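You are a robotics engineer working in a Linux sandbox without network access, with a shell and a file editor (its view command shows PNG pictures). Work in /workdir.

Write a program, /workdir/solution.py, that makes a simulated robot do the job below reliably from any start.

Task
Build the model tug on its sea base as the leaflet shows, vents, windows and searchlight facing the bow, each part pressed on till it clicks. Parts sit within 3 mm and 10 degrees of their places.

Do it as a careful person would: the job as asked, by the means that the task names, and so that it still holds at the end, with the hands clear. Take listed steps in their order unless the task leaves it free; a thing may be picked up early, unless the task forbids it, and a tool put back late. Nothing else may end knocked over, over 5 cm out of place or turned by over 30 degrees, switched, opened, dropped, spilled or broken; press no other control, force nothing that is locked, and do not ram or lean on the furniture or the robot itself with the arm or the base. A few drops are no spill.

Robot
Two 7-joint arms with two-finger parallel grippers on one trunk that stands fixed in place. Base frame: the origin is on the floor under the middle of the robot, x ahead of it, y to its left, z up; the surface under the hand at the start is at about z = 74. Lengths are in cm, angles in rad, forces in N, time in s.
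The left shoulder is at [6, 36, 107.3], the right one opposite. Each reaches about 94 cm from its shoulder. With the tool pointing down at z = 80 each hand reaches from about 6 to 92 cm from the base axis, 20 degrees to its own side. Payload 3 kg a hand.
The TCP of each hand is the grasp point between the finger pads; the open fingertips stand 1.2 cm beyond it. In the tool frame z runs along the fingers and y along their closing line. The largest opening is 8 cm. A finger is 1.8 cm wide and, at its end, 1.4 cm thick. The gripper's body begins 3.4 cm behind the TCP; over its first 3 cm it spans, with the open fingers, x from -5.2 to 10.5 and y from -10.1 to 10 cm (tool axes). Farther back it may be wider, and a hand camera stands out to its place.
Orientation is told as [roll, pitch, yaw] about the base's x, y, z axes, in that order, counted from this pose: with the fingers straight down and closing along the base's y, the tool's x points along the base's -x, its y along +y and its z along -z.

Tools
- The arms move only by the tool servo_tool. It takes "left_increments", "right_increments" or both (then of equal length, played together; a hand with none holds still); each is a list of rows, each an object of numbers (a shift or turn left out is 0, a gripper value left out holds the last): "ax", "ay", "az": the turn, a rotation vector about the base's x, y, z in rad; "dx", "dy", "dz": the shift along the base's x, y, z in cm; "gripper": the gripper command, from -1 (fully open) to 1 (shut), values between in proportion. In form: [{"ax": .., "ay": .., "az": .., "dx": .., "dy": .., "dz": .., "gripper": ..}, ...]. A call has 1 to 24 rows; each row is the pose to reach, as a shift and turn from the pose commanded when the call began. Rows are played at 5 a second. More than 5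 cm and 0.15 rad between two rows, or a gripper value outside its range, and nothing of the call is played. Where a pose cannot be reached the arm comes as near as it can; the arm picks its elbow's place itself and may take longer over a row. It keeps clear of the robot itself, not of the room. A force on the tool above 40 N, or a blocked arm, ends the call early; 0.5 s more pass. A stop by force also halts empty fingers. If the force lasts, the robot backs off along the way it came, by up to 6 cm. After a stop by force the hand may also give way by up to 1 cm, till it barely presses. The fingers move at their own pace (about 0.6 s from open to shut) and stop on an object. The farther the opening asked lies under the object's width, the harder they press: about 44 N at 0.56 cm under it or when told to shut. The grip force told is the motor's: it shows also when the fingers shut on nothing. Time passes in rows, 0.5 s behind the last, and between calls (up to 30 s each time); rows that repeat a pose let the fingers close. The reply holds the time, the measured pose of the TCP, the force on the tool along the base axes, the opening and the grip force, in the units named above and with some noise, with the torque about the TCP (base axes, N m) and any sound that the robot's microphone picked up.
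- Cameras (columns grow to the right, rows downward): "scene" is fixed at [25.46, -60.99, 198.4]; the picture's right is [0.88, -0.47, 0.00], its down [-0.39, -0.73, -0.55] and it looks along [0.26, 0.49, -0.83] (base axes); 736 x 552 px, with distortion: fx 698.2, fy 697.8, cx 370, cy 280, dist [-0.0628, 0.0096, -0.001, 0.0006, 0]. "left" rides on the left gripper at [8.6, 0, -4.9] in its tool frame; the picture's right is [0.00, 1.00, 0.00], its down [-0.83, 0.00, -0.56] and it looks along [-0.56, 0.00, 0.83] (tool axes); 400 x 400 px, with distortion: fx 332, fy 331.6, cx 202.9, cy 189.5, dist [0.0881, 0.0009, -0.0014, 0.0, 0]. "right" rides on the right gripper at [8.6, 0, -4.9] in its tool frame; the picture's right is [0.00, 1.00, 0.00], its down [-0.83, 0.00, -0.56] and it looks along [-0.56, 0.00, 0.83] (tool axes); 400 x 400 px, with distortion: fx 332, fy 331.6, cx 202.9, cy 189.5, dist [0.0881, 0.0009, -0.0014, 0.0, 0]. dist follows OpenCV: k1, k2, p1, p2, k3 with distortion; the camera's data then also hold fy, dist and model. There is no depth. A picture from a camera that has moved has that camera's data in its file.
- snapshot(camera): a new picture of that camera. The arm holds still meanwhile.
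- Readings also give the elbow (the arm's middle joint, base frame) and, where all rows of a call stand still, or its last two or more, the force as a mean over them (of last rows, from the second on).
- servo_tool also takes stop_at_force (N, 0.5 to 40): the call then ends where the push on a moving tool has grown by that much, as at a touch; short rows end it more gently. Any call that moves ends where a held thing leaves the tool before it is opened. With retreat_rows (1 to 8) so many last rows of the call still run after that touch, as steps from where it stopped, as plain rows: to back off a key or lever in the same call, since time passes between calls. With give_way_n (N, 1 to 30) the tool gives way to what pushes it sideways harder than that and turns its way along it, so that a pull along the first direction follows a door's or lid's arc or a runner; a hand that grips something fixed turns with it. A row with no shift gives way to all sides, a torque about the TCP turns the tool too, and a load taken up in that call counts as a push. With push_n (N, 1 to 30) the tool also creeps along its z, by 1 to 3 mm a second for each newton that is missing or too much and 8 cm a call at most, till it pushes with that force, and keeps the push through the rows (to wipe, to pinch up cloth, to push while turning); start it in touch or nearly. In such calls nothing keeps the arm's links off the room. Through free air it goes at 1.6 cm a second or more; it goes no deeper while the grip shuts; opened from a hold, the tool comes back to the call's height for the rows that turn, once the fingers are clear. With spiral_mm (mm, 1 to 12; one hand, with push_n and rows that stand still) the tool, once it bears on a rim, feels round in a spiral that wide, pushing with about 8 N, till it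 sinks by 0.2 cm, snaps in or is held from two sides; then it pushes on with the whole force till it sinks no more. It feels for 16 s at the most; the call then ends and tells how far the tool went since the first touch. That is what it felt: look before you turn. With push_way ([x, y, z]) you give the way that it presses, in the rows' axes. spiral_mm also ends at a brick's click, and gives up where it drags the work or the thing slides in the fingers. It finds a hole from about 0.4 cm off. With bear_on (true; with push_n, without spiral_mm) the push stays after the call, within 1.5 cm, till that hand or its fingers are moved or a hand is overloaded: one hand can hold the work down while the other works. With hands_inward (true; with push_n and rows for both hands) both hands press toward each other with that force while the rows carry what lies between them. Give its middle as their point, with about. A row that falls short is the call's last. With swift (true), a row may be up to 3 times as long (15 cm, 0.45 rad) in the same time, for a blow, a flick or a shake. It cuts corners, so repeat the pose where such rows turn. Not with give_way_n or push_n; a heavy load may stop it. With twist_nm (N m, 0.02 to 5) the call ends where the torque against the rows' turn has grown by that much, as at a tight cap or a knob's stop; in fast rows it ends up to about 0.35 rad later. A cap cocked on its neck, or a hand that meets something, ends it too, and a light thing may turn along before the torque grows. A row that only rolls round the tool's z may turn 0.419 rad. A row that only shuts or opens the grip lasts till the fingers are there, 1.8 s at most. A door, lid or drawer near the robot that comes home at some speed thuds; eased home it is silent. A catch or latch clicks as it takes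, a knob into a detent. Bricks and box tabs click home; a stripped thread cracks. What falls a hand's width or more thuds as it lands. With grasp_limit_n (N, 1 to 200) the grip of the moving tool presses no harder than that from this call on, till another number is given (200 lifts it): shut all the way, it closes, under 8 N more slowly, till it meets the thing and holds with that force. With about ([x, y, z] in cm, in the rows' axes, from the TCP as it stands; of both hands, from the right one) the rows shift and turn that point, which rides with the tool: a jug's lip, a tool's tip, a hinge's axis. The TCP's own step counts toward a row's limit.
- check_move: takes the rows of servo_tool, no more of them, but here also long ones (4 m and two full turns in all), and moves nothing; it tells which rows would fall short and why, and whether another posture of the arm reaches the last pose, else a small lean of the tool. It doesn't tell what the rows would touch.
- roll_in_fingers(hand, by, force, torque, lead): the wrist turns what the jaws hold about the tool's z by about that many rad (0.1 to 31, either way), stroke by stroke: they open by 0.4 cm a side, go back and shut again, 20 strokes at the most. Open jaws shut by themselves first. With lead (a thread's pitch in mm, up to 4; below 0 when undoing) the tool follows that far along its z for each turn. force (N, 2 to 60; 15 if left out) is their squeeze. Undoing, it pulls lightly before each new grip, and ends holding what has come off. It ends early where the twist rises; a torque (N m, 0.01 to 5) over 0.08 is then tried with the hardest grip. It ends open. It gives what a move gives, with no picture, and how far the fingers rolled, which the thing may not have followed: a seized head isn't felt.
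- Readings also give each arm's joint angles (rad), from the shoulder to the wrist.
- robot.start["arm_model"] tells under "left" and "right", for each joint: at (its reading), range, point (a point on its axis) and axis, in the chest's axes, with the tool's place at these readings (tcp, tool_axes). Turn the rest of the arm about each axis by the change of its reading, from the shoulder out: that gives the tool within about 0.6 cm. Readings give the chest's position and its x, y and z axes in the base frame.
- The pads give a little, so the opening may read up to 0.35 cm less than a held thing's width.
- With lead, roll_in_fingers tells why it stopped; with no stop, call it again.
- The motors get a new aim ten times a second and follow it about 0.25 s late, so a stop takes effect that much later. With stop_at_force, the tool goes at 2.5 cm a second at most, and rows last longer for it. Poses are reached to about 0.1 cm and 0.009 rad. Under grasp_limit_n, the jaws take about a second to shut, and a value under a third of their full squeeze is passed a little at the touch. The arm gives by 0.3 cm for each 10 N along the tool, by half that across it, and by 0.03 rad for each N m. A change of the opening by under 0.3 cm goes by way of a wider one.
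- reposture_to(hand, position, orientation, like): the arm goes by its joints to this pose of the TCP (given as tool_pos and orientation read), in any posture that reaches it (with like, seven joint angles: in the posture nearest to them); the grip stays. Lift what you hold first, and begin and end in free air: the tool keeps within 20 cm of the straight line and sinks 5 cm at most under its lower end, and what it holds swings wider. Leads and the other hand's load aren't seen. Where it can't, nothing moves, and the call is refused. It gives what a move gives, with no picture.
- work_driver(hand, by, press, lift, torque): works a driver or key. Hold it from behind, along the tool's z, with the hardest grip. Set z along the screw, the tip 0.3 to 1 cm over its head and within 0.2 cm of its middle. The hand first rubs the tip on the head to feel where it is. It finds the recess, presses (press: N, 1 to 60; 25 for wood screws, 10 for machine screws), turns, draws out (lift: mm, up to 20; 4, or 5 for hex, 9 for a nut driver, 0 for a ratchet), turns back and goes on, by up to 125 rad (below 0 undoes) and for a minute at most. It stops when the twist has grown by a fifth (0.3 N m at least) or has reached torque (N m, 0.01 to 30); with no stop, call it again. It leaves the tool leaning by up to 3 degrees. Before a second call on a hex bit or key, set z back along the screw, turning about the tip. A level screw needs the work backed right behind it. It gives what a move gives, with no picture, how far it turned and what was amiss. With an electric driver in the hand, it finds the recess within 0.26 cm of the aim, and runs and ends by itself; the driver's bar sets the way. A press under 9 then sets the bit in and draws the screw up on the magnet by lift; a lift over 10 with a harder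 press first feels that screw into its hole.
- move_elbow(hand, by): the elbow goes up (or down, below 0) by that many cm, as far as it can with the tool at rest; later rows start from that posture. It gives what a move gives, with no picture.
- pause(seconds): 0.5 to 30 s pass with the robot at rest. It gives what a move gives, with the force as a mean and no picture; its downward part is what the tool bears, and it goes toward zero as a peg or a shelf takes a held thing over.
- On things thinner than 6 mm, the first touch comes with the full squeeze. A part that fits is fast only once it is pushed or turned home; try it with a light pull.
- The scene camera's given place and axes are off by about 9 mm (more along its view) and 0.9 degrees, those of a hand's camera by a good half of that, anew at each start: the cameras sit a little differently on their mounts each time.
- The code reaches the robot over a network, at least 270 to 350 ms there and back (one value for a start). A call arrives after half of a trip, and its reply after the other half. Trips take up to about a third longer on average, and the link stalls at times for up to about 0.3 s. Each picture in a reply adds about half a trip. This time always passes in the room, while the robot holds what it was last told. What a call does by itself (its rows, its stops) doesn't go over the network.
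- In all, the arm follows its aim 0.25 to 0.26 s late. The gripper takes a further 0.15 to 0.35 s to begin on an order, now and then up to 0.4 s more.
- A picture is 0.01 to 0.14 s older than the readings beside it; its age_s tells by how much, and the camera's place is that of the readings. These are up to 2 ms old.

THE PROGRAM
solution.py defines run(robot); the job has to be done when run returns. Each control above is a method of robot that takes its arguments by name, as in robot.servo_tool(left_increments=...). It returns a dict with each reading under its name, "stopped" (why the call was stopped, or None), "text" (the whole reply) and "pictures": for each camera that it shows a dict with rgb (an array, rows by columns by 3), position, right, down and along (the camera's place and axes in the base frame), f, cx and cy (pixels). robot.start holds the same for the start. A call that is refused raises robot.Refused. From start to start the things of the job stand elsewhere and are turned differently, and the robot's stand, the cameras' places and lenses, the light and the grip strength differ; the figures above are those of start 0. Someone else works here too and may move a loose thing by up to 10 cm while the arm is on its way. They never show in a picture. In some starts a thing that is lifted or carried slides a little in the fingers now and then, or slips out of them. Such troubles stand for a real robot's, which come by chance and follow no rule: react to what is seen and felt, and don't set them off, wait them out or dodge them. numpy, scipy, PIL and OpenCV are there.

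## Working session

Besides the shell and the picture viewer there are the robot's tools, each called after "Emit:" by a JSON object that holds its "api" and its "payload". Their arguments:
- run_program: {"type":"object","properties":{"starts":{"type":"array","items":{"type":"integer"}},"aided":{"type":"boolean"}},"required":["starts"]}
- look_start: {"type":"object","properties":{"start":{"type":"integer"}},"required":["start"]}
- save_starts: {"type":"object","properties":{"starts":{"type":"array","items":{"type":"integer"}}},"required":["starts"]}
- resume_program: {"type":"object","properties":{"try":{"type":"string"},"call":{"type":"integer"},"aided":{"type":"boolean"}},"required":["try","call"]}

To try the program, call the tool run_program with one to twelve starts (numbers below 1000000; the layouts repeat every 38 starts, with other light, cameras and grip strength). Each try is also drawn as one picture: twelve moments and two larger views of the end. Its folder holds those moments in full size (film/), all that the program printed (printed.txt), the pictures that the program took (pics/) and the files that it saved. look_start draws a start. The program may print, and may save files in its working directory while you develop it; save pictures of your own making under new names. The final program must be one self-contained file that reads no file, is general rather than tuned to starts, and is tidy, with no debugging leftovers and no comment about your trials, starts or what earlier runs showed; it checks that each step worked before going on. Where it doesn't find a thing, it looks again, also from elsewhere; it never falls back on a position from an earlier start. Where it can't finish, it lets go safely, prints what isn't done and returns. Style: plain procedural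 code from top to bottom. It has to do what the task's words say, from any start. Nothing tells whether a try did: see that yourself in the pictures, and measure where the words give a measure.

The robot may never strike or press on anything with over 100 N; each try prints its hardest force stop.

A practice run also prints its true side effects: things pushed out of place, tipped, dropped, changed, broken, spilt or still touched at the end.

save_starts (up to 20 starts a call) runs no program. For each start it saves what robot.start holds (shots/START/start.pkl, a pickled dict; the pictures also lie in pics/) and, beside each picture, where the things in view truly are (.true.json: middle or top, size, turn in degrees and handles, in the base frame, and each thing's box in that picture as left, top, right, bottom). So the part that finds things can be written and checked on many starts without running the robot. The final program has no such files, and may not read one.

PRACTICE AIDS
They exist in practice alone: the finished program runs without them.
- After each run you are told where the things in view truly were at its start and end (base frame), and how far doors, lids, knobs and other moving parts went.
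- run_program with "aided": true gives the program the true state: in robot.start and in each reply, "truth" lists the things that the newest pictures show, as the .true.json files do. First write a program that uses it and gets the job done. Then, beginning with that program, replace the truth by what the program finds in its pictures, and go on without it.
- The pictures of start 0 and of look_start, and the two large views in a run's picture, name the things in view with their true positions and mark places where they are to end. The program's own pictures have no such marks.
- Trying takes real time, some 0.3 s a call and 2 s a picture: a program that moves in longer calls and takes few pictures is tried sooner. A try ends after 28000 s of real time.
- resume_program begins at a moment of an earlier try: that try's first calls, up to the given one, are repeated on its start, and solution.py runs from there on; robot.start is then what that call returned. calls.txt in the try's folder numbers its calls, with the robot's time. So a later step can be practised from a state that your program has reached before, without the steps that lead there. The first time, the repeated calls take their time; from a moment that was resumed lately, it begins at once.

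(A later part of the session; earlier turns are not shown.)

Emit:
{"api": "run_program", "payload": {"starts": [0,1,2,3,4,5,6,7,13,16], "aided": true}}

```text
start 0: the program ran to its end; ended at 1943 s after 913 calls; force stops 2, the hardest at 40 N; side effects: none; picture: runs/019_start0/film.png
truly, at the start (base frame, cm): model sea base middle [59.3, 6.7, 75.6], turned -13.0 degrees; model hull middle [82.4, 12.9, 76.0], turned -93.0 degrees; deckhouse middle [70.9, 30.2, 75.5], turned -115.0 degrees; wheelhouse middle [52.8, 26.0, 75.5], turned 103.0 degrees; wheelhouse roof middle [58.8, 38.4, 75.1], turned -99.0 degrees; cowl vent middle [83.3, -20.6, 75.9], turned 55.0 degrees; cowl vent middle [42.4, -17.0, 75.9], turned -164.0 degrees; model smokestack middle [88.4, -25.1, 76.9], turned -112.0 degrees; lifeboat middle [75.5, -17.0, 74.6], turned -104.0 degrees; model winch middle [66.3, -15.8, 75.0], turned 32.0 degrees; model mast middle [71.3, -10.1, 78.8], turned -147.0 degrees; model buoy middle [90.8, 40.2, 75.9], turned -47.0 degrees; pointer knob middle [61.2, -35.0, 75.0], turned -55.0 degrees; small green-based valve middle [69.1, -34.1, 77.5], turned -110.0 degrees; pointer knob middle [61.2, -41.6, 75.0], turned -115.0 degrees; small green-based valve middle [69.1, -40.5, 77.5], turned -60.0 degrees
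truly, at the end (base frame, cm): model sea base middle [59.3, 6.8, 75.6], turned -13.0 degrees; model hull middle [59.6, 8.0, 78.4], turned -13.0 degrees; deckhouse middle [59.6, 8.0, 81.0], turned -13.0 degrees; wheelhouse middle [64.4, 6.8, 83.2], turned -13.0 degrees; wheelhouse roof middle [60.2, 25.9, 75.1], turned 0.0 degrees; cowl vent middle [57.7, 9.5, 83.6], turned -9.0 degrees; cowl vent middle [57.2, 7.4, 83.6], turned -15.0 degrees; model smokestack middle [60.5, 7.7, 84.6], turned -103.0 degrees; lifeboat middle [54.6, 9.1, 82.3], turned 167.0 degrees; model winch middle [66.3, -15.8, 75.0], turned 32.0 degrees; model mast middle [71.3, -10.1, 78.8], turned -147.0 degrees; model buoy middle [90.8, 40.2, 75.9], turned -47.0 degrees; red speaker capsule middle [53.8, 55.0, 74.8], turned -90.0 degrees; pointer knob middle [61.2, -41.6, 75.0], turned -115.0 degrees; pilot lens middle [61.2, -47.8, 75.1], turned 90.0 degrees; pointer knob middle [61.2, -35.0, 75.0], turned -55.0 degrees
Not done: roof, mast, winch, buoy
heard 12 snap 5 pop

start 1: the program ran to its end; ended at 2271 s after 1083 calls; force stops 0; side effects: none; picture: runs/019_start1/film.png
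truly, at the start (base frame, cm): model sea base middle [49.2, -11.6, 75.6], turned -89.0 degrees; model hull middle [77.0, -5.6, 76.0], turned -93.0 degrees; deckhouse middle [49.4, 15.5, 75.5], turned -42.0 degrees; wheelhouse middle [70.0, -5.1, 75.5], turned -87.0 degrees; wheelhouse roof middle [63.7, 5.7, 75.1], turned 79.0 degrees; cowl vent middle [71.9, -41.6, 75.9], turned 99.0 degrees; cowl vent middle [60.7, -23.2, 75.9], turned 66.0 degrees; model smokestack middle [61.6, -39.0, 76.9], turned -169.0 degrees; lifeboat middle [79.3, -31.9, 74.6], turned -75.0 degrees; model winch middle [75.6, -24.8, 75.0], turned -165.0 degrees; model mast middle [61.9, -10.7, 78.8], turned -45.0 degrees; model buoy middle [64.0, 26.7, 75.9], turned -98.0 degrees; pointer knob middle [56.2, -50.0, 75.0], turned -55.0 degrees; small green-based valve middle [64.1, -49.1, 77.5], turned -110.0 degrees; black-based power valve middle [70.1, -49.1, 79.6], turned -125.0 degrees; pointer knob middle [56.2, -56.6, 75.0], turned -115.0 degrees
truly, at the end (base frame, cm): model sea base middle [49.2, -11.6, 75.6], turned -89.0 degrees; model hull middle [50.4, -11.5, 78.4], turned -89.0 degrees; deckhouse middle [50.4, -11.5, 81.0], turned -89.0 degrees; wheelhouse middle [50.4, -16.5, 83.2], turned -90.0 degrees; wheelhouse roof middle [69.9, 1.9, 75.1], turned 1.0 degrees; cowl vent middle [51.4, -9.3, 83.6], turned -89.0 degrees; cowl vent middle [49.3, -9.4, 83.6], turned -89.0 degrees; model smokestack middle [50.4, -12.5, 84.6], turned 1.0 degrees; lifeboat middle [50.3, -6.4, 82.3], turned 91.0 degrees; model winch middle [75.6, -24.8, 75.0], turned -165.0 degrees; model mast middle [61.9, -10.7, 78.8], turned -45.0 degrees; model buoy middle [64.0, 26.7, 75.9], turned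 -98.0 degrees; pointer knob middle [56.2, -50.0, 75.0], turned -55.0 degrees; pointer knob middle [56.2, -56.6, 75.0], turned -115.0 degrees; baffle ring middle [59.0, 41.0, 74.8], turned -90.0 degrees; small green-based valve middle [64.1, -49.1, 77.5], turned -110.0 degrees
Not done: roof, mast, winch, buoy
heard 8 snap 1 pop

start 2: the program ran to its end; ended at 2799 s after 1234 calls; force stops 0; side effects: none; picture: runs/019_start2/film.png
truly, at the start (base frame, cm): model sea base middle [62.2, -2.0, 75.6], turned -90.0 degrees; model hull middle [76.3, 4.1, 76.0], turned -79.0 degrees; deckhouse middle [62.9, 26.2, 75.5], turned -101.0 degrees; wheelhouse middle [51.2, 28.4, 75.5], turned 118.0 degrees; wheelhouse roof middle [47.1, -7.0, 75.1], turned -138.0 degrees; cowl vent middle [68.3, -35.3, 75.9], turned 99.0 degrees; cowl vent middle [52.2, -13.1, 75.9], turned -91.0 degrees; model smokestack middle [77.8, -22.9, 76.9], turned 17.0 degrees; lifeboat middle [73.5, -35.5, 74.6], turned 173.0 degrees; model winch middle [75.8, -13.2, 75.0], turned -25.0 degrees; model mast middle [47.2, -36.8, 78.8], turned -73.0 degrees; model buoy middle [81.5, 27.8, 75.9], turned 0.0 degrees; small green-based valve middle [64.1, -44.1, 77.5], turned -110.0 degrees; black-based power valve middle [70.1, -44.1, 79.6], turned -125.0 degrees; red speaker capsule middle [48.8, 45.0, 74.8], turned -90.0 degrees; pointer knob middle [56.2, -45.0, 75.0], turned -55.0 degrees
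truly, at the end (base frame, cm): model sea base middle [62.0, -1.9, 75.6], turned -91.0 degrees; model hull middle [63.2, -1.9, 78.4], turned -91.0 degrees; deckhouse middle [63.2, -1.9, 81.0], turned -91.0 degrees; wheelhouse middle [63.1, -6.9, 83.2], turned -91.0 degrees; wheelhouse roof middle [63.1, -6.9, 85.4], turned -91.0 degrees; cowl vent middle [62.2, 0.3, 83.6], turned -89.0 degrees; model smokestack middle [63.2, -2.9, 84.6], turned 90.0 degrees; lifeboat middle [63.3, 3.2, 82.3], turned 89.0 degrees; model winch middle [63.3, 7.9, 80.5], turned 89.0 degrees; model mast middle [63.1, -11.0, 84.3], turned 89.0 degrees; model buoy middle [49.7, 8.7, 74.9], turned -130.0 degrees; red speaker capsule middle [48.8, 45.0, 74.8], turned -90.0 degrees; radio module middle [48.5, 53.5, 74.6], turned -110.0 degrees; pointer knob middle [56.2, -45.0, 75.0], turned -55.0 degrees; pointer knob middle [56.2, -51.6, 75.0], turned -115.0 degrees; baffle ring middle [59.0, 46.0, 74.8], turned -90.0 degrees
Not done: buoy
Not done: a joint has not clicked.
heard 16 snap 7 pop

start 3: the program ran to its end; ended at 146 s after 50 calls; force stops 0; side effects: none; picture: runs/019_start3/film.png
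truly, at the start (base frame, cm): model sea base middle [66.9, -9.1, 75.6], turned -87.0 degrees; model hull middle [80.1, -14.1, 76.0], turned -90.0 degrees; deckhouse middle [84.7, 21.4, 75.5], turned -45.0 degrees; wheelhouse middle [53.8, 24.2, 75.5], turned 48.0 degrees; wheelhouse roof middle [53.0, -12.5, 75.1], turned 105.0 degrees; cowl vent middle [50.4, -5.0, 75.9], turned 163.0 degrees; cowl vent middle [54.2, -18.8, 75.9], turned 87.0 degrees; model smokestack middle [50.8, -36.0, 76.9], turned -127.0 degrees; lifeboat middle [88.8, -39.1, 74.6], turned -172.0 degrees; model winch middle [69.1, -40.9, 75.0], turned -77.0 degrees; model mast middle [59.6, -42.4, 78.8], turned -38.0 degrees; model buoy middle [77.9, 7.1, 75.9], turned -93.0 degrees; baffle ring middle [64.0, 36.0, 74.8], turned -90.0 degrees; red speaker capsule middle [53.8, 35.0, 74.8], turned -90.0 degrees; small green-based valve middle [69.1, -54.1, 77.5], turned -110.0 degrees; pointer knob middle [61.2, -55.0, 75.0], turned -55.0 degrees
truly, at the end (base frame, cm): model sea base middle [66.9, -9.1, 75.6], turned -87.0 degrees; model hull middle [80.1, -14.1, 76.0], turned -90.0 degrees; deckhouse middle [84.7, 21.4, 75.5], turned -45.0 degrees; wheelhouse middle [53.8, 24.2, 75.5], turned 48.0 degrees; wheelhouse roof middle [53.0, -12.5, 75.1], turned 105.0 degrees; cowl vent middle [50.4, -5.0, 75.9], turned 163.0 degrees; cowl vent middle [54.2, -18.8, 75.9], turned 87.0 degrees; model smokestack middle [50.8, -36.0, 76.9], turned -127.0 degrees; lifeboat middle [88.8, -39.1, 74.6], turned -172.0 degrees; model winch middle [69.1, -40.9, 75.0], turned -77.0 degrees; model mast middle [59.6, -42.4, 78.8], turned -38.0 degrees; model buoy middle [77.9, 7.1, 75.9], turned -93.0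 degrees; model leaflet middle [98.4, -12.0, 91.3], turned -90.0 degrees; pointer knob middle [61.2, -55.0, 75.0], turned -55.0 degrees; small green-based valve middle [69.1, -54.1, 77.5], turned -110.0 degrees; small green-based valve middle [69.1, -60.5, 77.5], turned -60.0 degrees
CRASH
heard 0 snap 0 pop

start 4: the program ran to its end; ended at 3465 s after 1653 calls; force stops 0; side effects: none; picture: runs/019_start4/film.png
truly, at the start (base frame, cm): model sea base middle [53.9, -1.5, 75.6], turned -60.0 degrees; model hull middle [76.3, -2.8, 76.0], turned -90.0 degrees; deckhouse middle [63.2, 22.3, 75.5], turned -167.0 degrees; wheelhouse middle [45.9, 23.0, 75.5], turned -142.0 degrees; wheelhouse roof middle [54.3, 31.3, 75.1], turned 58.0 degrees; cowl vent middle [48.4, -30.6, 75.9], turned -16.0 degrees; cowl vent middle [59.7, -31.0, 75.9], turned 37.0 degrees; model smokestack middle [68.0, -24.0, 76.9], turned 97.0 degrees; lifeboat middle [55.9, -24.2, 74.6], turned 116.0 degrees; model winch middle [76.7, -28.1, 75.0], turned 146.0 degrees; model mast middle [91.5, -24.1, 78.8], turned 138.0 degrees; model buoy middle [80.9, 25.0, 75.9], turned 80.0 degrees; small green-based valve middle [64.1, -39.1, 77.5], turned -110.0 degrees; pointer knob middle [56.2, -40.0, 75.0], turned -55.0 degrees; black-based power valve middle [70.1, -39.1, 79.6], turned -125.0 degrees; small green-based valve middle [64.1, -45.5, 77.5], turned -60.0 degrees
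truly, at the end (base frame, cm): model sea base middle [53.9, -1.5, 75.6], turned -60.0 degrees; model hull middle [54.9, -0.9, 78.4], turned -60.0 degrees; deckhouse middle [54.9, -0.9, 81.0], turned -60.0 degrees; wheelhouse middle [57.4, -5.2, 83.2], turned -58.0 degrees; wheelhouse roof middle [67.7, 14.1, 75.1], turned 0.0 degrees; cowl vent middle [52.9, 0.5, 83.6], turned -59.0 degrees; cowl vent middle [54.7, 1.6, 83.6], turned -57.0 degrees; model smokestack middle [55.4, -1.7, 84.6], turned 120.0 degrees; lifeboat middle [52.4, 3.5, 82.3], turned -60.0 degrees; model winch middle [76.7, -28.1, 75.0], turned 146.0 degrees; model mast middle [91.5, -24.1, 78.8], turned 138.0 degrees; model buoy middle [80.9, 25.0, 75.9], turned 80.0 degrees; pointer knob middle [56.2, -46.6, 75.0], turned -115.0 degrees; pointer knob middle [56.2, -40.0, 75.0], turned -55.0 degrees; pilot lens middle [56.2, -52.8, 75.1], turned 90.0 degrees; baffle ring middle [59.0, 51.0, 74.8], turned -90.0 degrees
Not done: roof, mast, winch, buoy
heard 9 snap 2 pop

start 5: the program ran to its end; ended at 566 s after 240 calls; force stops 0; side effects: none; picture: runs/019_start5/film.png
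truly, at the start (base frame, cm): model sea base middle [55.3, 3.5, 75.6], turned 5.0 degrees; model hull middle [78.5, 4.1, 76.0], turned 98.0 degrees; deckhouse middle [81.2, 34.1, 75.5], turned -70.0 degrees; wheelhouse middle [55.1, 28.4, 75.5], turned 78.0 degrees; wheelhouse roof middle [67.4, 28.2, 75.1], turned 117.0 degrees; cowl vent middle [74.8, -24.9, 75.9], turned -32.0 degrees; cowl vent middle [66.3, -10.0, 75.9], turned -69.0 degrees; model smokestack middle [64.3, -16.8, 76.9], turned -9.0 degrees; lifeboat middle [66.6, 17.6, 74.6], turned 100.0 degrees; model winch middle [81.4, -21.3, 75.0], turned -145.0 degrees; model mast middle [86.3, -24.7, 78.8], turned 152.0 degrees; model buoy middle [73.9, 29.4, 75.9], turned 130.0 degrees; pointer knob middle [61.2, -35.0, 75.0], turned -55.0 degrees; small green-based valve middle [69.1, -34.1, 77.5], turned -110.0 degrees; pointer knob middle [61.2, -41.6, 75.0], turned -115.0 degrees; black-based power valve middle [75.1, -34.1, 79.6], turned -125.0 degrees
truly, at the end (base frame, cm): model sea base middle [55.3, 3.5, 75.6], turned 5.0 degrees; model hull middle [55.2, 4.7, 78.4], turned 5.0 degrees; deckhouse middle [55.2, 4.7, 81.0], turned 6.0 degrees; wheelhouse middle [55.1, 28.4, 75.5], turned 78.0 degrees; wheelhouse roof middle [67.4, 28.2, 75.1], turned 117.0 degrees; cowl vent middle [52.9, 5.5, 83.6], turned 6.0 degrees; cowl vent middle [53.1, 3.4, 83.6], turned 6.0 degrees; model smokestack middle [64.3, -16.8, 76.9], turned -9.0 degrees; lifeboat middle [65.5, 18.5, 74.7], turned 89.0 degrees; model winch middle [81.4, -21.3, 75.0], turned -145.0 degrees; model mast middle [86.3, -24.7, 78.8], turned 152.0 degrees; model buoy middle [73.9, 29.4, 75.9], turned 130.0 degrees; pointer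 knob middle [61.2, -41.6, 75.0], turned -115.0 degrees; pilot lens middle [61.2, -47.8, 75.1], turned 90.0 degrees; pointer knob middle [61.2, -35.0, 75.0], turned -55.0 degrees; small green-based valve middle [69.1, -46.9, 77.5], turned -85.0 degrees
Not done: lifeboat, smokestack, wheelhouse, roof, mast, winch, buoy
heard 4 snap 0 pop

start 6: the program ran to its end; ended at 3274 s after 1445 calls; force stops 1, the hardest at 40 N; side effects: none; picture: runs/019_start6/film.png
truly, at the start (base frame, cm): model sea base middle [49.5, 3.8, 75.6], turned 147.0 degrees; model hull middle [74.8, 9.9, 76.0], turned -92.0 degrees; deckhouse middle [61.3, 30.4, 75.5], turned -173.0 degrees; wheelhouse middle [65.2, 23.3, 75.5], turned 170.0 degrees; wheelhouse roof middle [47.0, 27.2, 75.1], turned -38.0 degrees; cowl vent middle [72.3, -30.4, 75.9], turned -55.0 degrees; cowl vent middle [62.6, -17.7, 75.9], turned 18.0 degrees; model smokestack middle [57.1, -17.4, 76.9], turned 119.0 degrees; lifeboat middle [45.6, -24.1, 74.6], turned -108.0 degrees; model winch middle [77.0, -12.4, 75.0], turned -176.0 degrees; model mast middle [60.7, -22.8, 78.8], turned -133.0 degrees; model buoy middle [82.1, 29.1, 75.9], turned 98.0 degrees; black-based power valve middle [70.1, -39.1, 79.6], turned -125.0 degrees; small green-based valve middle [64.1, -39.1, 77.5], turned -110.0 degrees; black-based power valve middle [76.5, -39.1, 79.6], turned -65.0 degrees; pointer knob middle [56.2, -40.0, 75.0], turned -55.0 degrees
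truly, at the end (base frame, cm): model sea base middle [49.4, 3.9, 75.6], turned 147.0 degrees; model hull middle [48.8, 2.9, 78.4], turned 147.0 degrees; deckhouse middle [48.8, 2.9, 81.0], turned 147.0 degrees; wheelhouse middle [44.6, 5.6, 83.2], turned 147.0 degrees; wheelhouse roof middle [44.6, 5.6, 85.4], turned 147.0 degrees; cowl vent middle [50.0, 0.8, 83.6], turned 147.0 degrees; cowl vent middle [51.2, 2.5, 83.6], turned 148.0 degrees; model smokestack middle [47.9, 3.4, 84.6], turned -32.0 degrees; lifeboat middle [53.0, 0.1, 82.3], turned 148.0 degrees; model winch middle [57.0, -2.5, 80.6], turned -33.0 degrees; model mast middle [41.1, 7.9, 84.3], turned 148.0 degrees; model buoy middle [62.6, 16.5, 75.9], turned -19.0 degrees; pointer knob middle [56.2, -46.6, 75.0], turned -115.0 degrees; pointer knob middle [56.2, -40.0, 75.0], turned -55.0 degrees; pilot lens middle [56.2, -52.8, 75.1], turned 90.0 degrees; baffle ring middle [59.0, 51.0, 74.8], turned -90.0 degrees
Not done: buoy
Not done: a joint has not clicked.
heard 15 snap 7 pop

start 7: the program ran to its end; ended at 521 s after 211 calls; force stops 0; side effects: wj tug vent1 is still touched; picture: runs/019_start7/film.png
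truly, at the start (base frame, cm): model sea base middle [49.8, -0.6, 75.6], turned 171.0 degrees; model hull middle [76.2, -6.2, 76.0], turned -91.0 degrees; deckhouse middle [67.6, 28.7, 75.5], turned -113.0 degrees; wheelhouse middle [51.6, 33.2, 75.5], turned 104.0 degrees; wheelhouse roof middle [55.8, 16.3, 75.1], turned 121.0 degrees; cowl vent middle [59.3, -30.9, 75.9], turned -155.0 degrees; cowl vent middle [82.1, -11.9, 75.9], turned 87.0 degrees; model smokestack middle [45.6, -22.5, 76.9], turned -76.0 degrees; lifeboat middle [52.7, -13.7, 74.6], turned 26.0 degrees; model winch middle [69.3, -24.4, 75.0], turned -143.0 degrees; model mast middle [55.5, -26.1, 78.8], turned 0.0 degrees; model buoy middle [80.4, 14.2, 75.9], turned -162.0 degrees; small green-based valve middle [64.1, -39.1, 77.5], turned -110.0 degrees; pointer knob middle [56.2, -40.0, 75.0], turned -55.0 degrees; black-based power valve middle [70.1, -39.1, 79.6], turned -125.0 degrees; small green-based valve middle [64.1, -45.5, 77.5], turned -60.0 degrees
truly, at the end (base frame, cm): model sea base middle [49.8, -0.6, 75.6], turned 171.0 degrees; model hull middle [49.6, -1.8, 78.4], turned 171.0 degrees; deckhouse middle [49.6, -1.8, 81.0], turned 170.0 degrees; wheelhouse middle [51.6, 33.2, 75.5], turned 104.0 degrees; wheelhouse roof middle [55.8, 16.3, 75.1], turned 121.0 degrees; cowl vent middle [51.6, -3.2, 83.6], turned 170.0 degrees; cowl vent middle [37.9, -44.0, 105.0], turned -39.0 degrees; model smokestack middle [45.6, -22.5, 76.9], turned -76.0 degrees; lifeboat middle [52.7, -13.7, 74.6], turned 26.0 degrees; model winch middle [69.3, -24.4, 75.0], turned -143.0 degrees; model mast middle [55.5, -26.1, 78.8], turned 0.0 degrees; model buoy middle [80.4, 14.2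, 75.9], turned -162.0 degrees; red speaker capsule middle [48.8, 50.0, 74.8], turned -90.0 degrees; pointer knob middle [56.2, -46.6, 75.0], turned -115.0 degrees; pointer knob middle [56.2, -40.0, 75.0], turned -55.0 degrees; radio module middle [48.5, 58.5, 74.6], turned -110.0 degrees
Not done: starboard vent, lifeboat, smokestack, wheelhouse, roof, mast, winch, buoy
heard 4 snap 1 pop

start 13: the program ran to its end; ended at 2152 s after 1007 calls; force stops 1, the hardest at 40 N; side effects: none; picture: runs/019_start13/film.png
truly, at the start (base frame, cm): model sea base middle [54.7, 5.3, 75.6], turned -164.0 degrees; model hull middle [77.5, 3.0, 76.0], turned -88.0 degrees; deckhouse middle [57.6, 34.8, 75.5], turned -28.0 degrees; wheelhouse middle [75.9, 23.5, 75.5], turned -23.0 degrees; wheelhouse roof middle [51.2, 22.4, 75.1], turned 30.0 degrees; cowl vent middle [58.3, -25.5, 75.9], turned -170.0 degrees; cowl vent middle [69.0, -19.1, 75.9], turned 14.0 degrees; model smokestack middle [54.0, -14.6, 76.9], turned -29.0 degrees; lifeboat middle [69.8, -9.7, 74.6], turned 84.0 degrees; model winch middle [56.7, -21.2, 75.0], turned 60.0 degrees; model mast middle [80.1, -25.3, 78.8], turned 85.0 degrees; model buoy middle [86.5, 32.4, 75.9], turned 111.0 degrees; black-based power valve middle [70.1, -39.1, 79.6], turned -125.0 degrees; small green-based valve middle [64.1, -39.1, 77.5], turned -110.0 degrees; black-based power valve middle [76.5, -39.1, 79.6], turned -65.0 degrees; model leaflet middle [94.0, 2.4, 91.3], turned -90.0 degrees
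truly, at the end (base frame, cm): model sea base middle [54.6, 5.3, 75.6], turned -164.0 degrees; model hull middle [55.0, 4.1, 78.4], turned -164.0 degrees; deckhouse middle [55.0, 4.1, 81.0], turned -164.0 degrees; wheelhouse middle [50.2, 2.8, 83.2], turned -164.0 degrees; wheelhouse roof middle [55.5, 26.0, 75.1], turned 0.0 degrees; cowl vent middle [56.8, 5.7, 83.6], turned -164.0 degrees; cowl vent middle [57.4, 3.7, 83.6], turned -164.0 degrees; model smokestack middle [54.0, 3.9, 84.6], turned 16.0 degrees; lifeboat middle [59.9, 5.5, 82.3], turned 18.0 degrees; model winch middle [56.7, -21.2, 75.0], turned 60.0 degrees; model mast middle [80.1, -25.3, 78.8], turned 85.0 degrees; model buoy middle [86.5, 32.4, 75.9], turned 111.0 degrees; red speaker capsule middle [48.8, 50.0, 74.8], turned -90.0 degrees; pointer knob middle [56.2, -46.6, 75.0], turned -115.0 degrees; pointer knob middle [56.2, -40.0, 75.0], turned -55.0 degrees; radio module middle [48.5, 58.5, 74.6], turned -110.0 degrees
Not done: roof, mast, winch, buoy
heard 8 snap 1 pop

start 16: the program ran to its end; ended at 325 s after 118 calls; force stops 0; side effects: wj tug house is still touched; picture: runs/019_start16/film.png
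truly, at the start (base frame, cm): model sea base middle [62.3, 7.4, 75.6], turned -84.0 degrees; model hull middle [78.5, 7.7, 76.0], turned -87.0 degrees; deckhouse middle [78.2, 39.2, 75.5], turned 119.0 degrees; wheelhouse middle [77.7, 25.1, 75.5], turned -42.0 degrees; wheelhouse roof middle [56.7, 33.8, 75.1], turned 104.0 degrees; cowl vent middle [66.2, -18.8, 75.9], turned 155.0 degrees; cowl vent middle [68.6, -27.2, 75.9], turned -130.0 degrees; model smokestack middle [44.0, -13.0, 76.9], turned 71.0 degrees; lifeboat middle [54.8, -21.2, 74.6], turned -54.0 degrees; model winch middle [48.6, 11.7, 75.0], turned 64.0 degrees; model mast middle [58.8, -14.6, 78.8], turned 20.0 degrees; model buoy middle [68.2, 33.9, 75.9], turned -142.0 degrees; red speaker capsule middle [48.8, 55.0, 74.8], turned -90.0 degrees; baffle ring middle [59.0, 56.0, 74.8], turned -90.0 degrees; small green-based valve middle [64.1, -34.1, 77.5], turned -110.0 degrees; black-based power valve middle [70.1, -34.1, 79.6], turned -125.0 degrees
truly, at the end (base frame, cm): model sea base middle [62.3, 7.4, 75.6], turned -84.0 degrees; model hull middle [63.5, 7.6, 78.4], turned -84.0 degrees; deckhouse middle [38.0, 44.0, 105.0], turned 129.0 degrees; wheelhouse middle [77.7, 25.1, 75.5], turned -42.0 degrees; wheelhouse roof middle [56.7, 33.8, 75.1], turned 104.0 degrees; cowl vent middle [66.2, -18.8, 75.9], turned 155.0 degrees; cowl vent middle [68.6, -27.2, 75.9], turned -130.0 degrees; model smokestack middle [44.0, -13.0, 76.9], turned 71.0 degrees; lifeboat middle [54.8, -21.2, 74.6], turned -54.0 degrees; model winch middle [48.6, 11.7, 75.0], turned 64.0 degrees; model mast middle [58.8, -14.6, 78.8], turned 20.0 degrees; model buoy middle [68.2, 33.9, 75.9], turned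 -142.0 degrees; red speaker capsule middle [48.8, 55.0, 74.8], turned -90.0 degrees; pointer knob middle [56.2, -41.6, 75.0], turned -115.0 degrees; pilot lens middle [56.2, -47.8, 75.1], turned 90.0 degrees; pointer knob middle [56.2, -35.0, 75.0], turned -55.0 degrees
Not done: deckhouse, port vent, starboard vent, lifeboat, smokestack, wheelhouse, roof, mast, winch, buoy
heard 1 snap 0 pop
```

```bash
cd /workdir && cat > dev/tr.sh <<'EOF'
#!/bin/bash
# tr.sh RUN FROM_PATTERN COUNT : compact trace
awk -v p="$2" 'index($0,p){f=1} f' runs/$1/trace.txt | sed -e 's/  */ /g' -e "s/'push_n': //; s/ 0* *\]/]/g; s/\[ /[/g; s/the commanded pose is now the measured one//g; s/stopped in row [0-9]* ([a-z]* hand): //g; s/refit_//; s/ -> / /; s/ \[\]$//" | cut -c1-${4:-150} | head -${3:-30}
EOF
chmod +x dev/tr.sh; tail -12 runs/019_start3/trace.txt | cut -c1-160; echo; dev/tr.sh 019_start1 "== roof" 16; echo;  dev/tr.sh 019_start16 "== deckhouse" 12; echo; dev/tr.sh 019_start7 "== vent" 40 | tail -26
```

```text
               ~~^^^^^^^^^
  File "solution.py", line 1097, in find_boat
    guess = guess_base(views, 12)
  File "solution.py", line 584, in guess_base
    sea = cv2.blur((blue > 0.5 * np.maximum(seen, 2)).astype(np.float32), (5, 5)) > 0.5
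          ~~~~~~~~^^^^^^^^^^^^^^^^^^^^^^^^^^^^^^^^^^^^^^^^^^^^^^^^^^^^^^^^^^^^^^^
cv2.error: OpenCV(4.12.0) :-1: error: (-5:Bad argument) in function 'blur'
> Overload resolution failed:
>  - src is not a numpy array, neither a scalar
>  - Expected Ptr<cv::UMat> for argument 'src'



362 832 fit_part =========== roof
362 832 grasp [63.85 5.7 74.] y79.0 t0.0 left cost 4.3 w3.92 [63.85 5.7 75.35] y-101 l[0. -0.]
367 845 recheck True #67 share 0.67 cert 0.68 [63.73 5.66 74.] y79.2 t0.0 | err [0.03 -0.04 0.02] y0.2 tilt 0
370 852 held True #68 share 0.68 w3.96 [0. -0. 1.44] | err [0.01 -0.17 -0.1] y1.4 tilt 0
371 854 plan_rest [65.2 11.6 74.] y0.0 t0.0
374 860 held True #69 share 0.69 w3.96 [0.04 -0.01 1.38] | err [-0.06 -0.01 0.02] y1.6 tilt 0
375 863 > servo l {'stop_at_force': 3} [65.19, 11.68, 75.43] F [-0.5, -0.1, -0.3] w 3.96 the force on the tool changed by as much as was asked; the co
375 863 move short left [65.15 11.59 75.08] y-181 l[0. -0.] at [65.19 11.68 75.43] y-181 l[-0. -0.] q [-0.04 0.84 0.44 1.79 -0.56 0.63 -2.41]
377 867 put_down True
377 867 grasp [65.2 11.6 74.] y0.0 t0.0 right cost 0.5 w3.92 [65.2 11.6 75.35] y180 l[0. 0.]
382 884 recheck True #70 share 0.56 cert 0.73 [65.19 11.62 74.] y-0.7 t0.0 | err [-0.11 -0.08 0.02] y0.3 tilt 0
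385 889 held True #71 share 0.59 w3.95 [0.13 0. 1.48] | err [-0.12 -0.1 -0.1] y0.3 tilt 0
386 892 press_on to [50.39 -16.4 85.68] y91 l[-0. -0.]
390 900 held True #72 share 0.62 w3.95 [0.15 -0.01 1.42] | err [-0.04 -0.04 -0.03] y1.0 tilt 1
390 900 boat True #[72] share 0.65 [49.12 -11.54 74.] y-89.2 t0.0 | err [-0.12 0.07 0.05] y-0.2 tilt 0
393 908 > servo r {2} [50.36, -16.33, 86.31] F [0.2, 0.4, 0.0] w 3.95

101 280 fit_part =========== deckhouse
101 280 boat False #[] share 0.0 [62.29 7.33 74.] y-84.2 t0.0 | err [-0.05 -0.06 0.05] y-0.2 tilt 0
108 295 find_boat True 0.81 [62.33 7.38 74.] y-84.3 t0.0
108 295 grasp [78.22 39.18 74.] y118.6 t0.0 left cost 4.2 w3.55 [78.22 39.18 75.6] y-61 l[0. 0.]
111 307 recheck True #36 share 0.59 cert 0.84 [78.23 39.2 74.] y118.7 t0.0 | err [0.03 -0. 0.04] y-0.3 tilt 0
114 314 held True #37 share 0.49 w3.59 [-0.14 -0. 1.56] | err [0.03 0.02 -0.08] y0.1 tilt 0
115 316 plan_rest None
115 316 put_down False
115 316 fit_part False
118 325 > repos l {'hand': 'left'} [37.94, 44.04, 104.99] F [0.7, -1.5, -0.9] w 3.59

143 363 held True #39 share 0.63 w1.21 [-0.14 0. 1.93] | err [-0.22 0. -0.07] y0.7 tilt 1
143 363 boat True #[39] share 0.83 [49.85 -0.64 74.] y170.5 t0.0 | err [0.07 -0.01 0.05] y-0.5 tilt 0
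146 370 > servo r {4} [51.73, -3.24, 83.71] F [0.1, -1.0, -0.4] w 1.21
146 370 press_on True
154 389 > servo r {4.0} [51.57, -3.24, 86.69] F [0.4, 0.4, 2.7] w 0.0 ['heard: snap']
155 391 touch vent 0.09 open 0
155 391 fit_part True
155 391 fit_part =========== vent
155 391 seek vent
173 429 > repos l {'hand': 'left'} [38.04, 44.0, 105.01] F [-0.1, -0.1, 0.3] w 7.95
186 451 search vent 0.78[82. -12.] 0.17[92. 41.] 0.16[78. 39.] 0.08[49. 31.]
186 451 seek [82.1 -11.95 74.] y86.2 t0.0
186 451 grasp [82.1 -11.95 74.] y86.2 t0.0 right cost 12.9 w1.12 [82.1 -11.95 75.9] y176 l[-3. -42.]
189 464 recheck True #52 share 0.66 cert 0.75 [81.99 -11.94 74.] y87.5 t0.0 | err [-0.11 -0.04 0.02] y0.5 tilt 0
192 471 held True #53 share 0.5 w1.23 [-1.22 0. 1.42] | err [-0.08 -0.02 -0.15] y-0.5 tilt 1
193 474 plan_rest [70. 11.6 74.] y120.0 t0.0
196 483 > servo r {} [70.65, 11.68, 80.94] F [-0.2, -0.2, 0.2] w 1.23 the arm was blocked (forearm on something outside);  ['the right forearm leant o
196 483 move short right [69.97 11.59 77.87] y210 l[21. -36.] at [70.65 11.68 80.94] y210 l[22. -37.] q [0.05 1.2 0.73 1.35 -1.82 0.4 -1.89]
196 483 travel FAILED right [69.97 11.59 77.87] y210 l[21. -36.] at [70.65 11.68 80.94] y210 l[22. -37.]
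196 483 put_down False
196 483 fit_part False
197 486 > servo r {} [70.55, 11.7, 90.61] F [0.0, -0.2, -0.1] w 1.23 ['the right forearm leant on something, up to 5 N', 'hardest press of base, trunk
198 491 > servo r {} [57.45, 1.39, 90.49] F [-0.8, 0.1, -0.9] w 1.23 ['hardest press of base, trunk or arm so far: 37 N']
199 495 > servo r {} [51.54, -3.3, 90.55] F [0.7, 0.4, -0.7] w 1.22 ['hardest press of base, trunk or arm so far: 37 N']
200 497 > servo r {} [51.56, -3.12, 88.63] F [0.0, -0.4, -0.3] w 1.22 ['hardest press of base, trunk or arm so far: 37 N']
201 499 > servo r {'stop_at_force': 3} [51.58, -3.18, 87.03] F [0.2, 0.1, 0.0] w 1.22 ['hardest press of base, trunk or arm so far: 37 N']
```

```bash
cd /workdir && for s in 0 1 2 4 6 7 13; do echo "== $s"; grep -B2 "pop\|above 40\|thud\|blocked\|left the tool" runs/019_start$s/trace.txt | grep -v "^--" | grep "pop\|above 40\|40 N\|thud\|blocked\|left the tool" | sed -e 's/  */ /g' -e "s/'push_n': //; s/the commanded pose is now the measured one//g; s/stopped in row [0-9]* ([a-z]* hand): //g" | cut -c1-135 | head -9; grep "=====" runs/019_start$s/trace.txt | awk '{printf "%s:%s ", substr($NF,1,4), $1}'; echo; done
```

```text
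== 0
524 1183 > servo l {} [63.78, 6.89, 86.44] F [0.8, 0.8, -1.2] w 3.93 ['heard: pop']
624 1378 > servo l {} [63.73, 6.91, 86.41] F [-0.5, -0.4, 0.0] w 3.93 ['heard: pop']
678 1482 > servo l {} [63.88, 6.88, 86.54] F [-0.6, -0.3, -0.1] w 3.96 ['heard: pop']
732 1587 > servo l {} [63.79, 6.88, 86.32] F [0.5, -0.4, -0.3] w 3.94 ['heard: pop']
740 1602 > servo l {} [63.64, 7.01, 86.44] F [-0.6, -0.1, -0.5] w 3.94 ['heard: pop']
hull:57 deck:88 vent:116 vent:141 life:163 smok:186 whee:220 roof:244 
== 1
283 650 > servo r {4.0} [50.3, -6.39, 84.18] F [-0.6, -0.8, 4.5] w 0.0 ['heard: snap, pop']
hull:58 deck:86 vent:114 vent:197 life:223 smok:306 whee:340 roof:362 
== 2
 71 205 > servo l {} [76.27, 4.21, 84.97] F [-0.4, 0.1, -0.5] w 0.01 the held thing left the tool;  ['the held thing left the tool; ']
 88 248 > servo l {} [77.0, 7.14, 79.6] F [0.0, -0.2, -0.4] w 0.0 the held thing left the tool;  ['the held thing left the tool; ']
165 420 > servo r {} [64.15, 0.29, 84.55] F [0.2, 1.4, -0.4] w 1.17 ['heard: pop']
336 811 > servo r {} [56.04, 8.05, 92.6] F [-0.2, -0.9, -0.6] w 0.03 the held thing left the tool;  ['heard: thud', 'the held thing lef
577 1322 > servo r {} [63.53, -6.49, 86.71] F [0.2, 0.4, 0.3] w 3.92 ['heard: pop']
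600 1374 > servo r {} [63.46, -7.14, 86.62] F [-0.5, 0.2, -0.5] w 3.88 ['heard: pop']
604 1382 > servo r {} [63.59, -6.87, 86.56] F [0.1, -0.3, 0.7] w 3.88 ['heard: pop']
608 1390 > servo r {} [63.33, -7.32, 86.71] F [-0.6, 1.0, -0.1] w 3.88 ['heard: pop']
620 1412 > servo r {} [63.48, -6.95, 86.18] F [-0.1, -0.2, -0.5] w 5.15 ['heard: pop']
hull:57 deck:122 vent:148 vent:192 life:233 smok:271 whee:308 roof:369 mast:676 winc:758 buoy:852 
== 4
151 384 > servo r {} [52.59, 0.43, 84.59] F [0.7, -0.6, -0.5] w 1.2 ['heard: pop']
491 1094 > servo r {} [57.2, -5.07, 84.5] F [2.2, -3.0, -1.8] w 3.35 ['heard: pop']
hull:57 deck:83 vent:111 vent:136 life:183 smok:209 whee:258 roof:894 
== 6
293 725 > servo l {} [44.26, 5.95, 86.91] F [0.2, 0.5, -0.4] w 3.9 ['heard: pop']
312 761 > servo l {2} [44.5, 5.71, 86.46] F [0.3, -1.4, 2.2] w 3.9 ['heard: pop']
346 838 > servo l {} [44.48, 5.62, 86.6] F [0.1, 0.3, 1.0] w 3.89 ['heard: pop']
376 899 > servo l {4.0} [44.51, 5.63, 87.78] F [-0.6, 0.8, 2.7] w 0.01 ['heard: snap, pop']
1386 3132 > servo l {8} [56.89, -2.58, 82.72] F [0.8, 0.1, 8.3] w 0.0 ['heard: pop']
1414 3198 > servo l {8} [53.06, -0.03, 84.16] F [-0.4, -0.5, 6.6] w 0.0 ['heard: pop']
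1441 3259 > servo l {} [58.53, -3.36, 82.09] F [0.4, 0.7, 0.2] w 0.0 ['heard: pop']
hull:57 deck:87 vent:113 vent:140 life:177 smok:200 whee:229 roof:274 mast:426 winc:509 buoy:597 
== 7
196 483 > servo r {} [70.65, 11.68, 80.94] F [-0.2, -0.2, 0.2] w 1.23 the arm was blocked (forearm on something outside);  ['the right 
hull:57 deck:85 vent:113 vent:155 
== 13
155 397 > servo r {} [56.61, 5.54, 84.48] F [0.2, 0.1, 0.2] w 1.19 ['heard: pop']
hull:57 deck:86 vent:114 vent:140 life:188 smok:211 whee:240 roof:264 
```

```bash
cd /workdir && dev/tr.sh 019_start2 "== hull" 64 135 | grep -v "boat True\|fit_part True"
```

```text
 57 165 fit_part =========== hull
 60 178 > repos r {'hand': 'right'} [37.99, -44.01, 104.98] F [0.0, -0.2, 0.1] w 8.01
 63 186 grasp [76.32 4.21 74.] y-78.9 t0.0 left cost 2.2 w5.60 [76.32 4.21 76.57] y-79 l[3. -15.]
 66 191 recheck True #25 share 0.54 cert 0.44 [76.37 4.18 74.] y-79.0 t0.0 | err [0.07 0.08 -0.05] y-0.0 tilt 0
 69 199 held False #26 share 0.42 w5.7 [-0. -0.56 2.51] | err [-0.14 0.05 -0.07] y-0.1 tilt 0
 70 202 press_on to [63.25 -1.93 78.97] y-90 l[-0. -15.]
 71 205 > servo l {} [76.27, 4.21, 84.97] F [-0.4, 0.1, -0.5] w 0.01 the held thing left the tool;  ['the held thing left the tool; ']
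 71 205 move short left [76.34 4.17 84.97] y-79 l[3. -15.] at [76.27 4.21 84.97] y-79 l[3. -15.] q [0.19 0.9 0.34 1.37 -0.61 0.75 -0.58
 71 205 travel FAILED left [63.25 -1.93 80.97] y-90 l[-0. -15.] at [76.27 4.21 84.97] y-79 l[3. -15.]
 71 205 press_on False
 71 205 seek hull
 78 217 search hull 0.54[78. 4.] 0.42[77. 6.] 0.33[80. 1.] 0.26[76. 10.]
 78 217 seek [77.97 4.33 74.] y-68.4 t0.0
 81 231 grasp [77.97 4.33 74.] y-68.4 t0.0 left cost 3.3 w5.50 [76.87 7.12 76.55] y-68 l[6. -14.]
 84 237 recheck True #31 share 0.54 cert 0.48 [78. 4.33 74.] y-68.4 t0.0 | err [-0. 0.03 -0.05] y-0.4 tilt 0
 87 245 held False #32 share 0.29 w5.65 [-2.93 -0.69 2.44] | err [-0.16 -0.1 -0.04] y0.5 tilt 0
 88 248 > servo l {} [77.0, 7.14, 79.6] F [0.0, -0.2, -0.4] w 0.0 the held thing left the tool;  ['the held thing left the tool; ']
 88 248 move short left [76.93 7.06 79.53] y-68 l[5. -14.] at [77. 7.14 79.6] y-68 l[5. -14.] q [0.21 0.99 0.27 1.34 -0.62 0.72 -0.4]
 88 248 seek hull
 95 261 search hull 0.53[79. 5.] 0.47[79. 5.] 0.34[80. 2.] 0.27[77. 9.]
 95 261 seek [78.71 4.73 74.] y-71.5 t0.0
 98 275 grasp [78.71 4.73 74.] y-71.5 t0.0 left cost 4.3 w5.50 [77.76 7.57 76.68] y-70 l[-5. -18.]
101 281 recheck True #37 share 0.54 cert 0.48 [78.75 4.7 74.] y-71.4 t0.0 | err [-0.05 -0. -0.05] y-0.4 tilt 0
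104 289 held True #38 share 0.45 w5.62 [-2.56 -0.5 3.14] | err [0.1 0.01 0.02] y0.8 tilt 0
105 292 press_on to [63.1 1.17 79.02] y-90 l[-11. -15.]
109 299 held True #39 share 0.53 w5.62 [-2.41 -0.43 3.15] | err [0.13 0.1 0.09] y0.7 tilt 0
110 299 line_up True share 0.8
113 306 > servo l {10} [63.16, 1.25, 79.38] F [3.3, -0.6, -0.2] w 5.59
114 309 > servo l {14, 'spiral_mm': 3} [63.26, 1.17, 79.11] F [-0.9, -0.4, 0.5] w 5.56 it sank and bears again, or is held from two sid
114 309 press_on True
121 325 > servo l {10.0} [63.43, -2.79, 80.65] F [0.9, -0.5, 8.7] w 0.01
122 327 touch hull 0.05 open 0
122 327 fit_part =========== deckhouse
125 334 grasp [62.82 26.28 74.] y-100.9 t0.0 left cost 0.3 w3.55 [62.82 26.28 75.6] y-101 l[-0. 0.]
128 340 recheck True #42 share 0.56 cert 0.82 [62.93 26.26 74.] y-101.0 t0.0 | err [0.03 0.06 0.04] y-0.0 tilt 0
131 347 held False #43 share 0.43 w3.53 [0.01 0. 1.66] | err [-0.08 0.07 -0.04] y-0.0 tilt 0
132 350 press_on to [63.39 -1.99 81.06] y-90 l[0. 0.]
136 357 held True #44 share 0.57 w3.53 [-0.03 0.07 1.63] | err [-0.02 -0.03 0.03] y-0.6 tilt 0
137 357 line_up True share 0.74
140 365 > servo l {6} [63.41, -1.97, 81.1] F [2.1, 1.8, 4.6] w 3.53 ['heard: snap']
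140 365 press_on True
147 379 > servo l {6.0} [63.4, 3.17, 82.86] F [-0.5, 0.4, 5.3] w 2.13
148 382 touch deckhouse 0.06 open 0
148 382 fit_part =========== vent
148 382 grasp [52.22 -13.08 74.] y-91.7 t0.0 right cost 0.7 w1.12 [52.22 -13.08 75.9] y-2 l[-0. 0.]
153 395 recheck True #46 share 0.65 cert 0.77 [52.23 -13.09 74.] y-90.2 t0.0 | err [0.03 0.01 0.02] y0.8 tilt 0
156 402 held True #47 share 0.5 w1.17 [-0.05 0. 1.9] | err [0.1 0.01 0.02] y0.8 tilt 1
157 405 press_on to [64.38 0.22 83.5] y0 l[0. -0.]
161 412 held False #48 share 0.41 w1.17 [-0.05 0. 1.9] | err [0.05 0.02 0.03] y0.8 tilt 1
164 419 > servo r {4} [64.43, 0.25, 83.85] F [2.0, -0.3, 0.4] w 1.17
165 420 > servo r {} [64.15, 0.29, 84.55] F [0.2, 1.4, -0.4] w 1.17 ['heard: pop']
166 422 > servo r {4} [64.17, 0.27, 84.17] F [-0.3, 0.1, 3.6] w 1.17
168 426 > servo r {4} [64.52, 0.27, 83.53] F [-0.7, -2.3, 2.9] w 1.17 ['heard: snap']
168 426 press_on True
175 441 > servo r {4.0} [64.46, 0.15, 86.7] F [-1.3, -1.7, 4.1] w 0.01
176 443 touch vent 0.1 open 1
```

```bash
cd /workdir && dev/tr.sh 019_start6 "== roof" 22 125 | tail -17;  dev/tr.sh 019_start1 "== lifeboat" 70 125 | tail -22 | head -12; dev/tr.sh 019_start5 "== lifeboat" 12 125
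```

```text
287 712 held True #56 share 0.57 w3.9 [-0.07 0.04 1.63] | err [0.13 -0.13 0.26] y0.8 tilt 1
287 712 boat True #[56] share 0.76 [49.44 3.84 74.] y146.6 t0.0 | err [-0.03 0.06 0.05] y-0.4 tilt 0
290 719 > servo l {2} [44.36, 5.68, 86.63] F [0.1, 0.7, 3.3] w 3.9
292 723 > servo l {2} [44.62, 5.65, 86.44] F [1.1, -1.7, 0.5] w 3.9
293 725 > servo l {} [44.26, 5.95, 86.91] F [0.2, 0.5, -0.4] w 3.9 ['heard: pop']
294 727 > servo l {2} [44.25, 5.96, 86.62] F [-0.6, 0.4, 0.8] w 3.9 ['heard: snap']
296 731 > servo l {2} [44.52, 5.92, 86.64] F [0.0, 0.3, 3.0] w 3.9
298 734 > servo l {2} [44.37, 5.59, 86.65] F [-0.4, 0.6, 0.2] w 3.9
300 738 > servo l {2} [44.72, 5.55, 86.53] F [-0.2, 0.2, -0.2] w 3.9
302 742 > servo l {2} [44.08, 5.96, 86.6] F [0.7, -0.3, 2.4] w 3.9
303 744 press_on False
303 744 press_on to [44.43 5.76 85.81] y-214 l[-6. -9.]
307 750 held True #57 share 0.56 w3.9 [-0.01 0.04 1.64] | err [0.22 -0.15 0.18] y0.7 tilt 1
307 750 boat True #[57] share 0.74 [49.42 3.84 74.] y146.5 t0.0 | err [-0.05 0.06 0.05] y-0.5 tilt 0
310 757 > servo l {2} [44.47, 5.78, 86.61] F [-0.5, 0.0, 1.7] w 3.9
312 761 > servo l {2} [44.5, 5.71, 86.46] F [0.3, -1.4, 2.2] w 3.9 ['heard: pop']
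313 763 > servo l {} [44.17, 5.91, 86.82] F [-0.4, 0.0, -0.1] w 3.9 ['heard: snap']
351 806 boat True #[66] share 0.68 [49.12 -11.54 74.] y-89.2 t0.0 | err [-0.12 0.07 0.05] y-0.2 tilt 0
354 814 > servo r {4} [50.41, -16.59, 83.87] F [-0.1, 1.8, 0.3] w 3.27
354 814 press_on True
361 830 > servo r {4.0} [50.48, -16.58, 85.99] F [0.3, 0.4, 2.4] w 0.0 ['heard: snap']
362 832 touch wheelhouse 0.07 open 0
362 832 fit_part True
362 832 fit_part =========== roof
362 832 grasp [63.85 5.7 74.] y79.0 t0.0 left cost 4.3 w3.92 [63.85 5.7 75.35] y-101 l[0. -0.]
367 845 recheck True #67 share 0.67 cert 0.68 [63.73 5.66 74.] y79.2 t0.0 | err [0.03 -0.04 0.02] y0.2 tilt 0
370 852 held True #68 share 0.68 w3.96 [0. -0. 1.44] | err [0.01 -0.17 -0.1] y1.4 tilt 0
371 854 plan_rest [65.2 11.6 74.] y0.0 t0.0
374 860 held True #69 share 0.69 w3.96 [0.04 -0.01 1.38] | err [-0.06 -0.01 0.02] y1.6 tilt 0
160 403 fit_part =========== lifeboat
160 403 grasp [66.6 17.63 74.] y-79.5 t0.0 left cost 0.5 w1.55 [66.6 17.63 75.45] y-80 l[0. -0.]
165 416 recheck True #40 share 0.86 cert 0.46 [66.59 17.6 74.] y-79.5 t0.0 | err [-0.01 -0. 0.07] y0.5 tilt 0
168 422 held True #41 share 0.71 w1.46 [-0.18 0. 1.5] | err [-0.03 -0.11 -0.05] y0.0 tilt 1
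169 424 press_on to [49.95 4.29 83.1] y6 l[0. -0.]
170 426 > servo l {} [66.51, 17.61, 89.16] F [-0.5, -0.2, -0.1] w 0.0 the held thing left the tool;  ['the held thing left th
170 426 move short left [66.55 17.63 89.1] y-80 l[-0. -0.] at [66.51 17.61 89.16] y-80 l[-0. -0.] q [-0.33 0.59 0.68 1.88 -0.
170 426 travel FAILED left [49.95 4.29 85.1] y6 l[0. -0.] at [66.51 17.61 89.16] y-80 l[-0. -0.]
170 426 press_on False
170 426 seek lifeboat
177 438 search lifeboat 0.24[66. 19.] 0.06[65. 17.]
205 491 search lifeboat 0.23[66. 19.]
```

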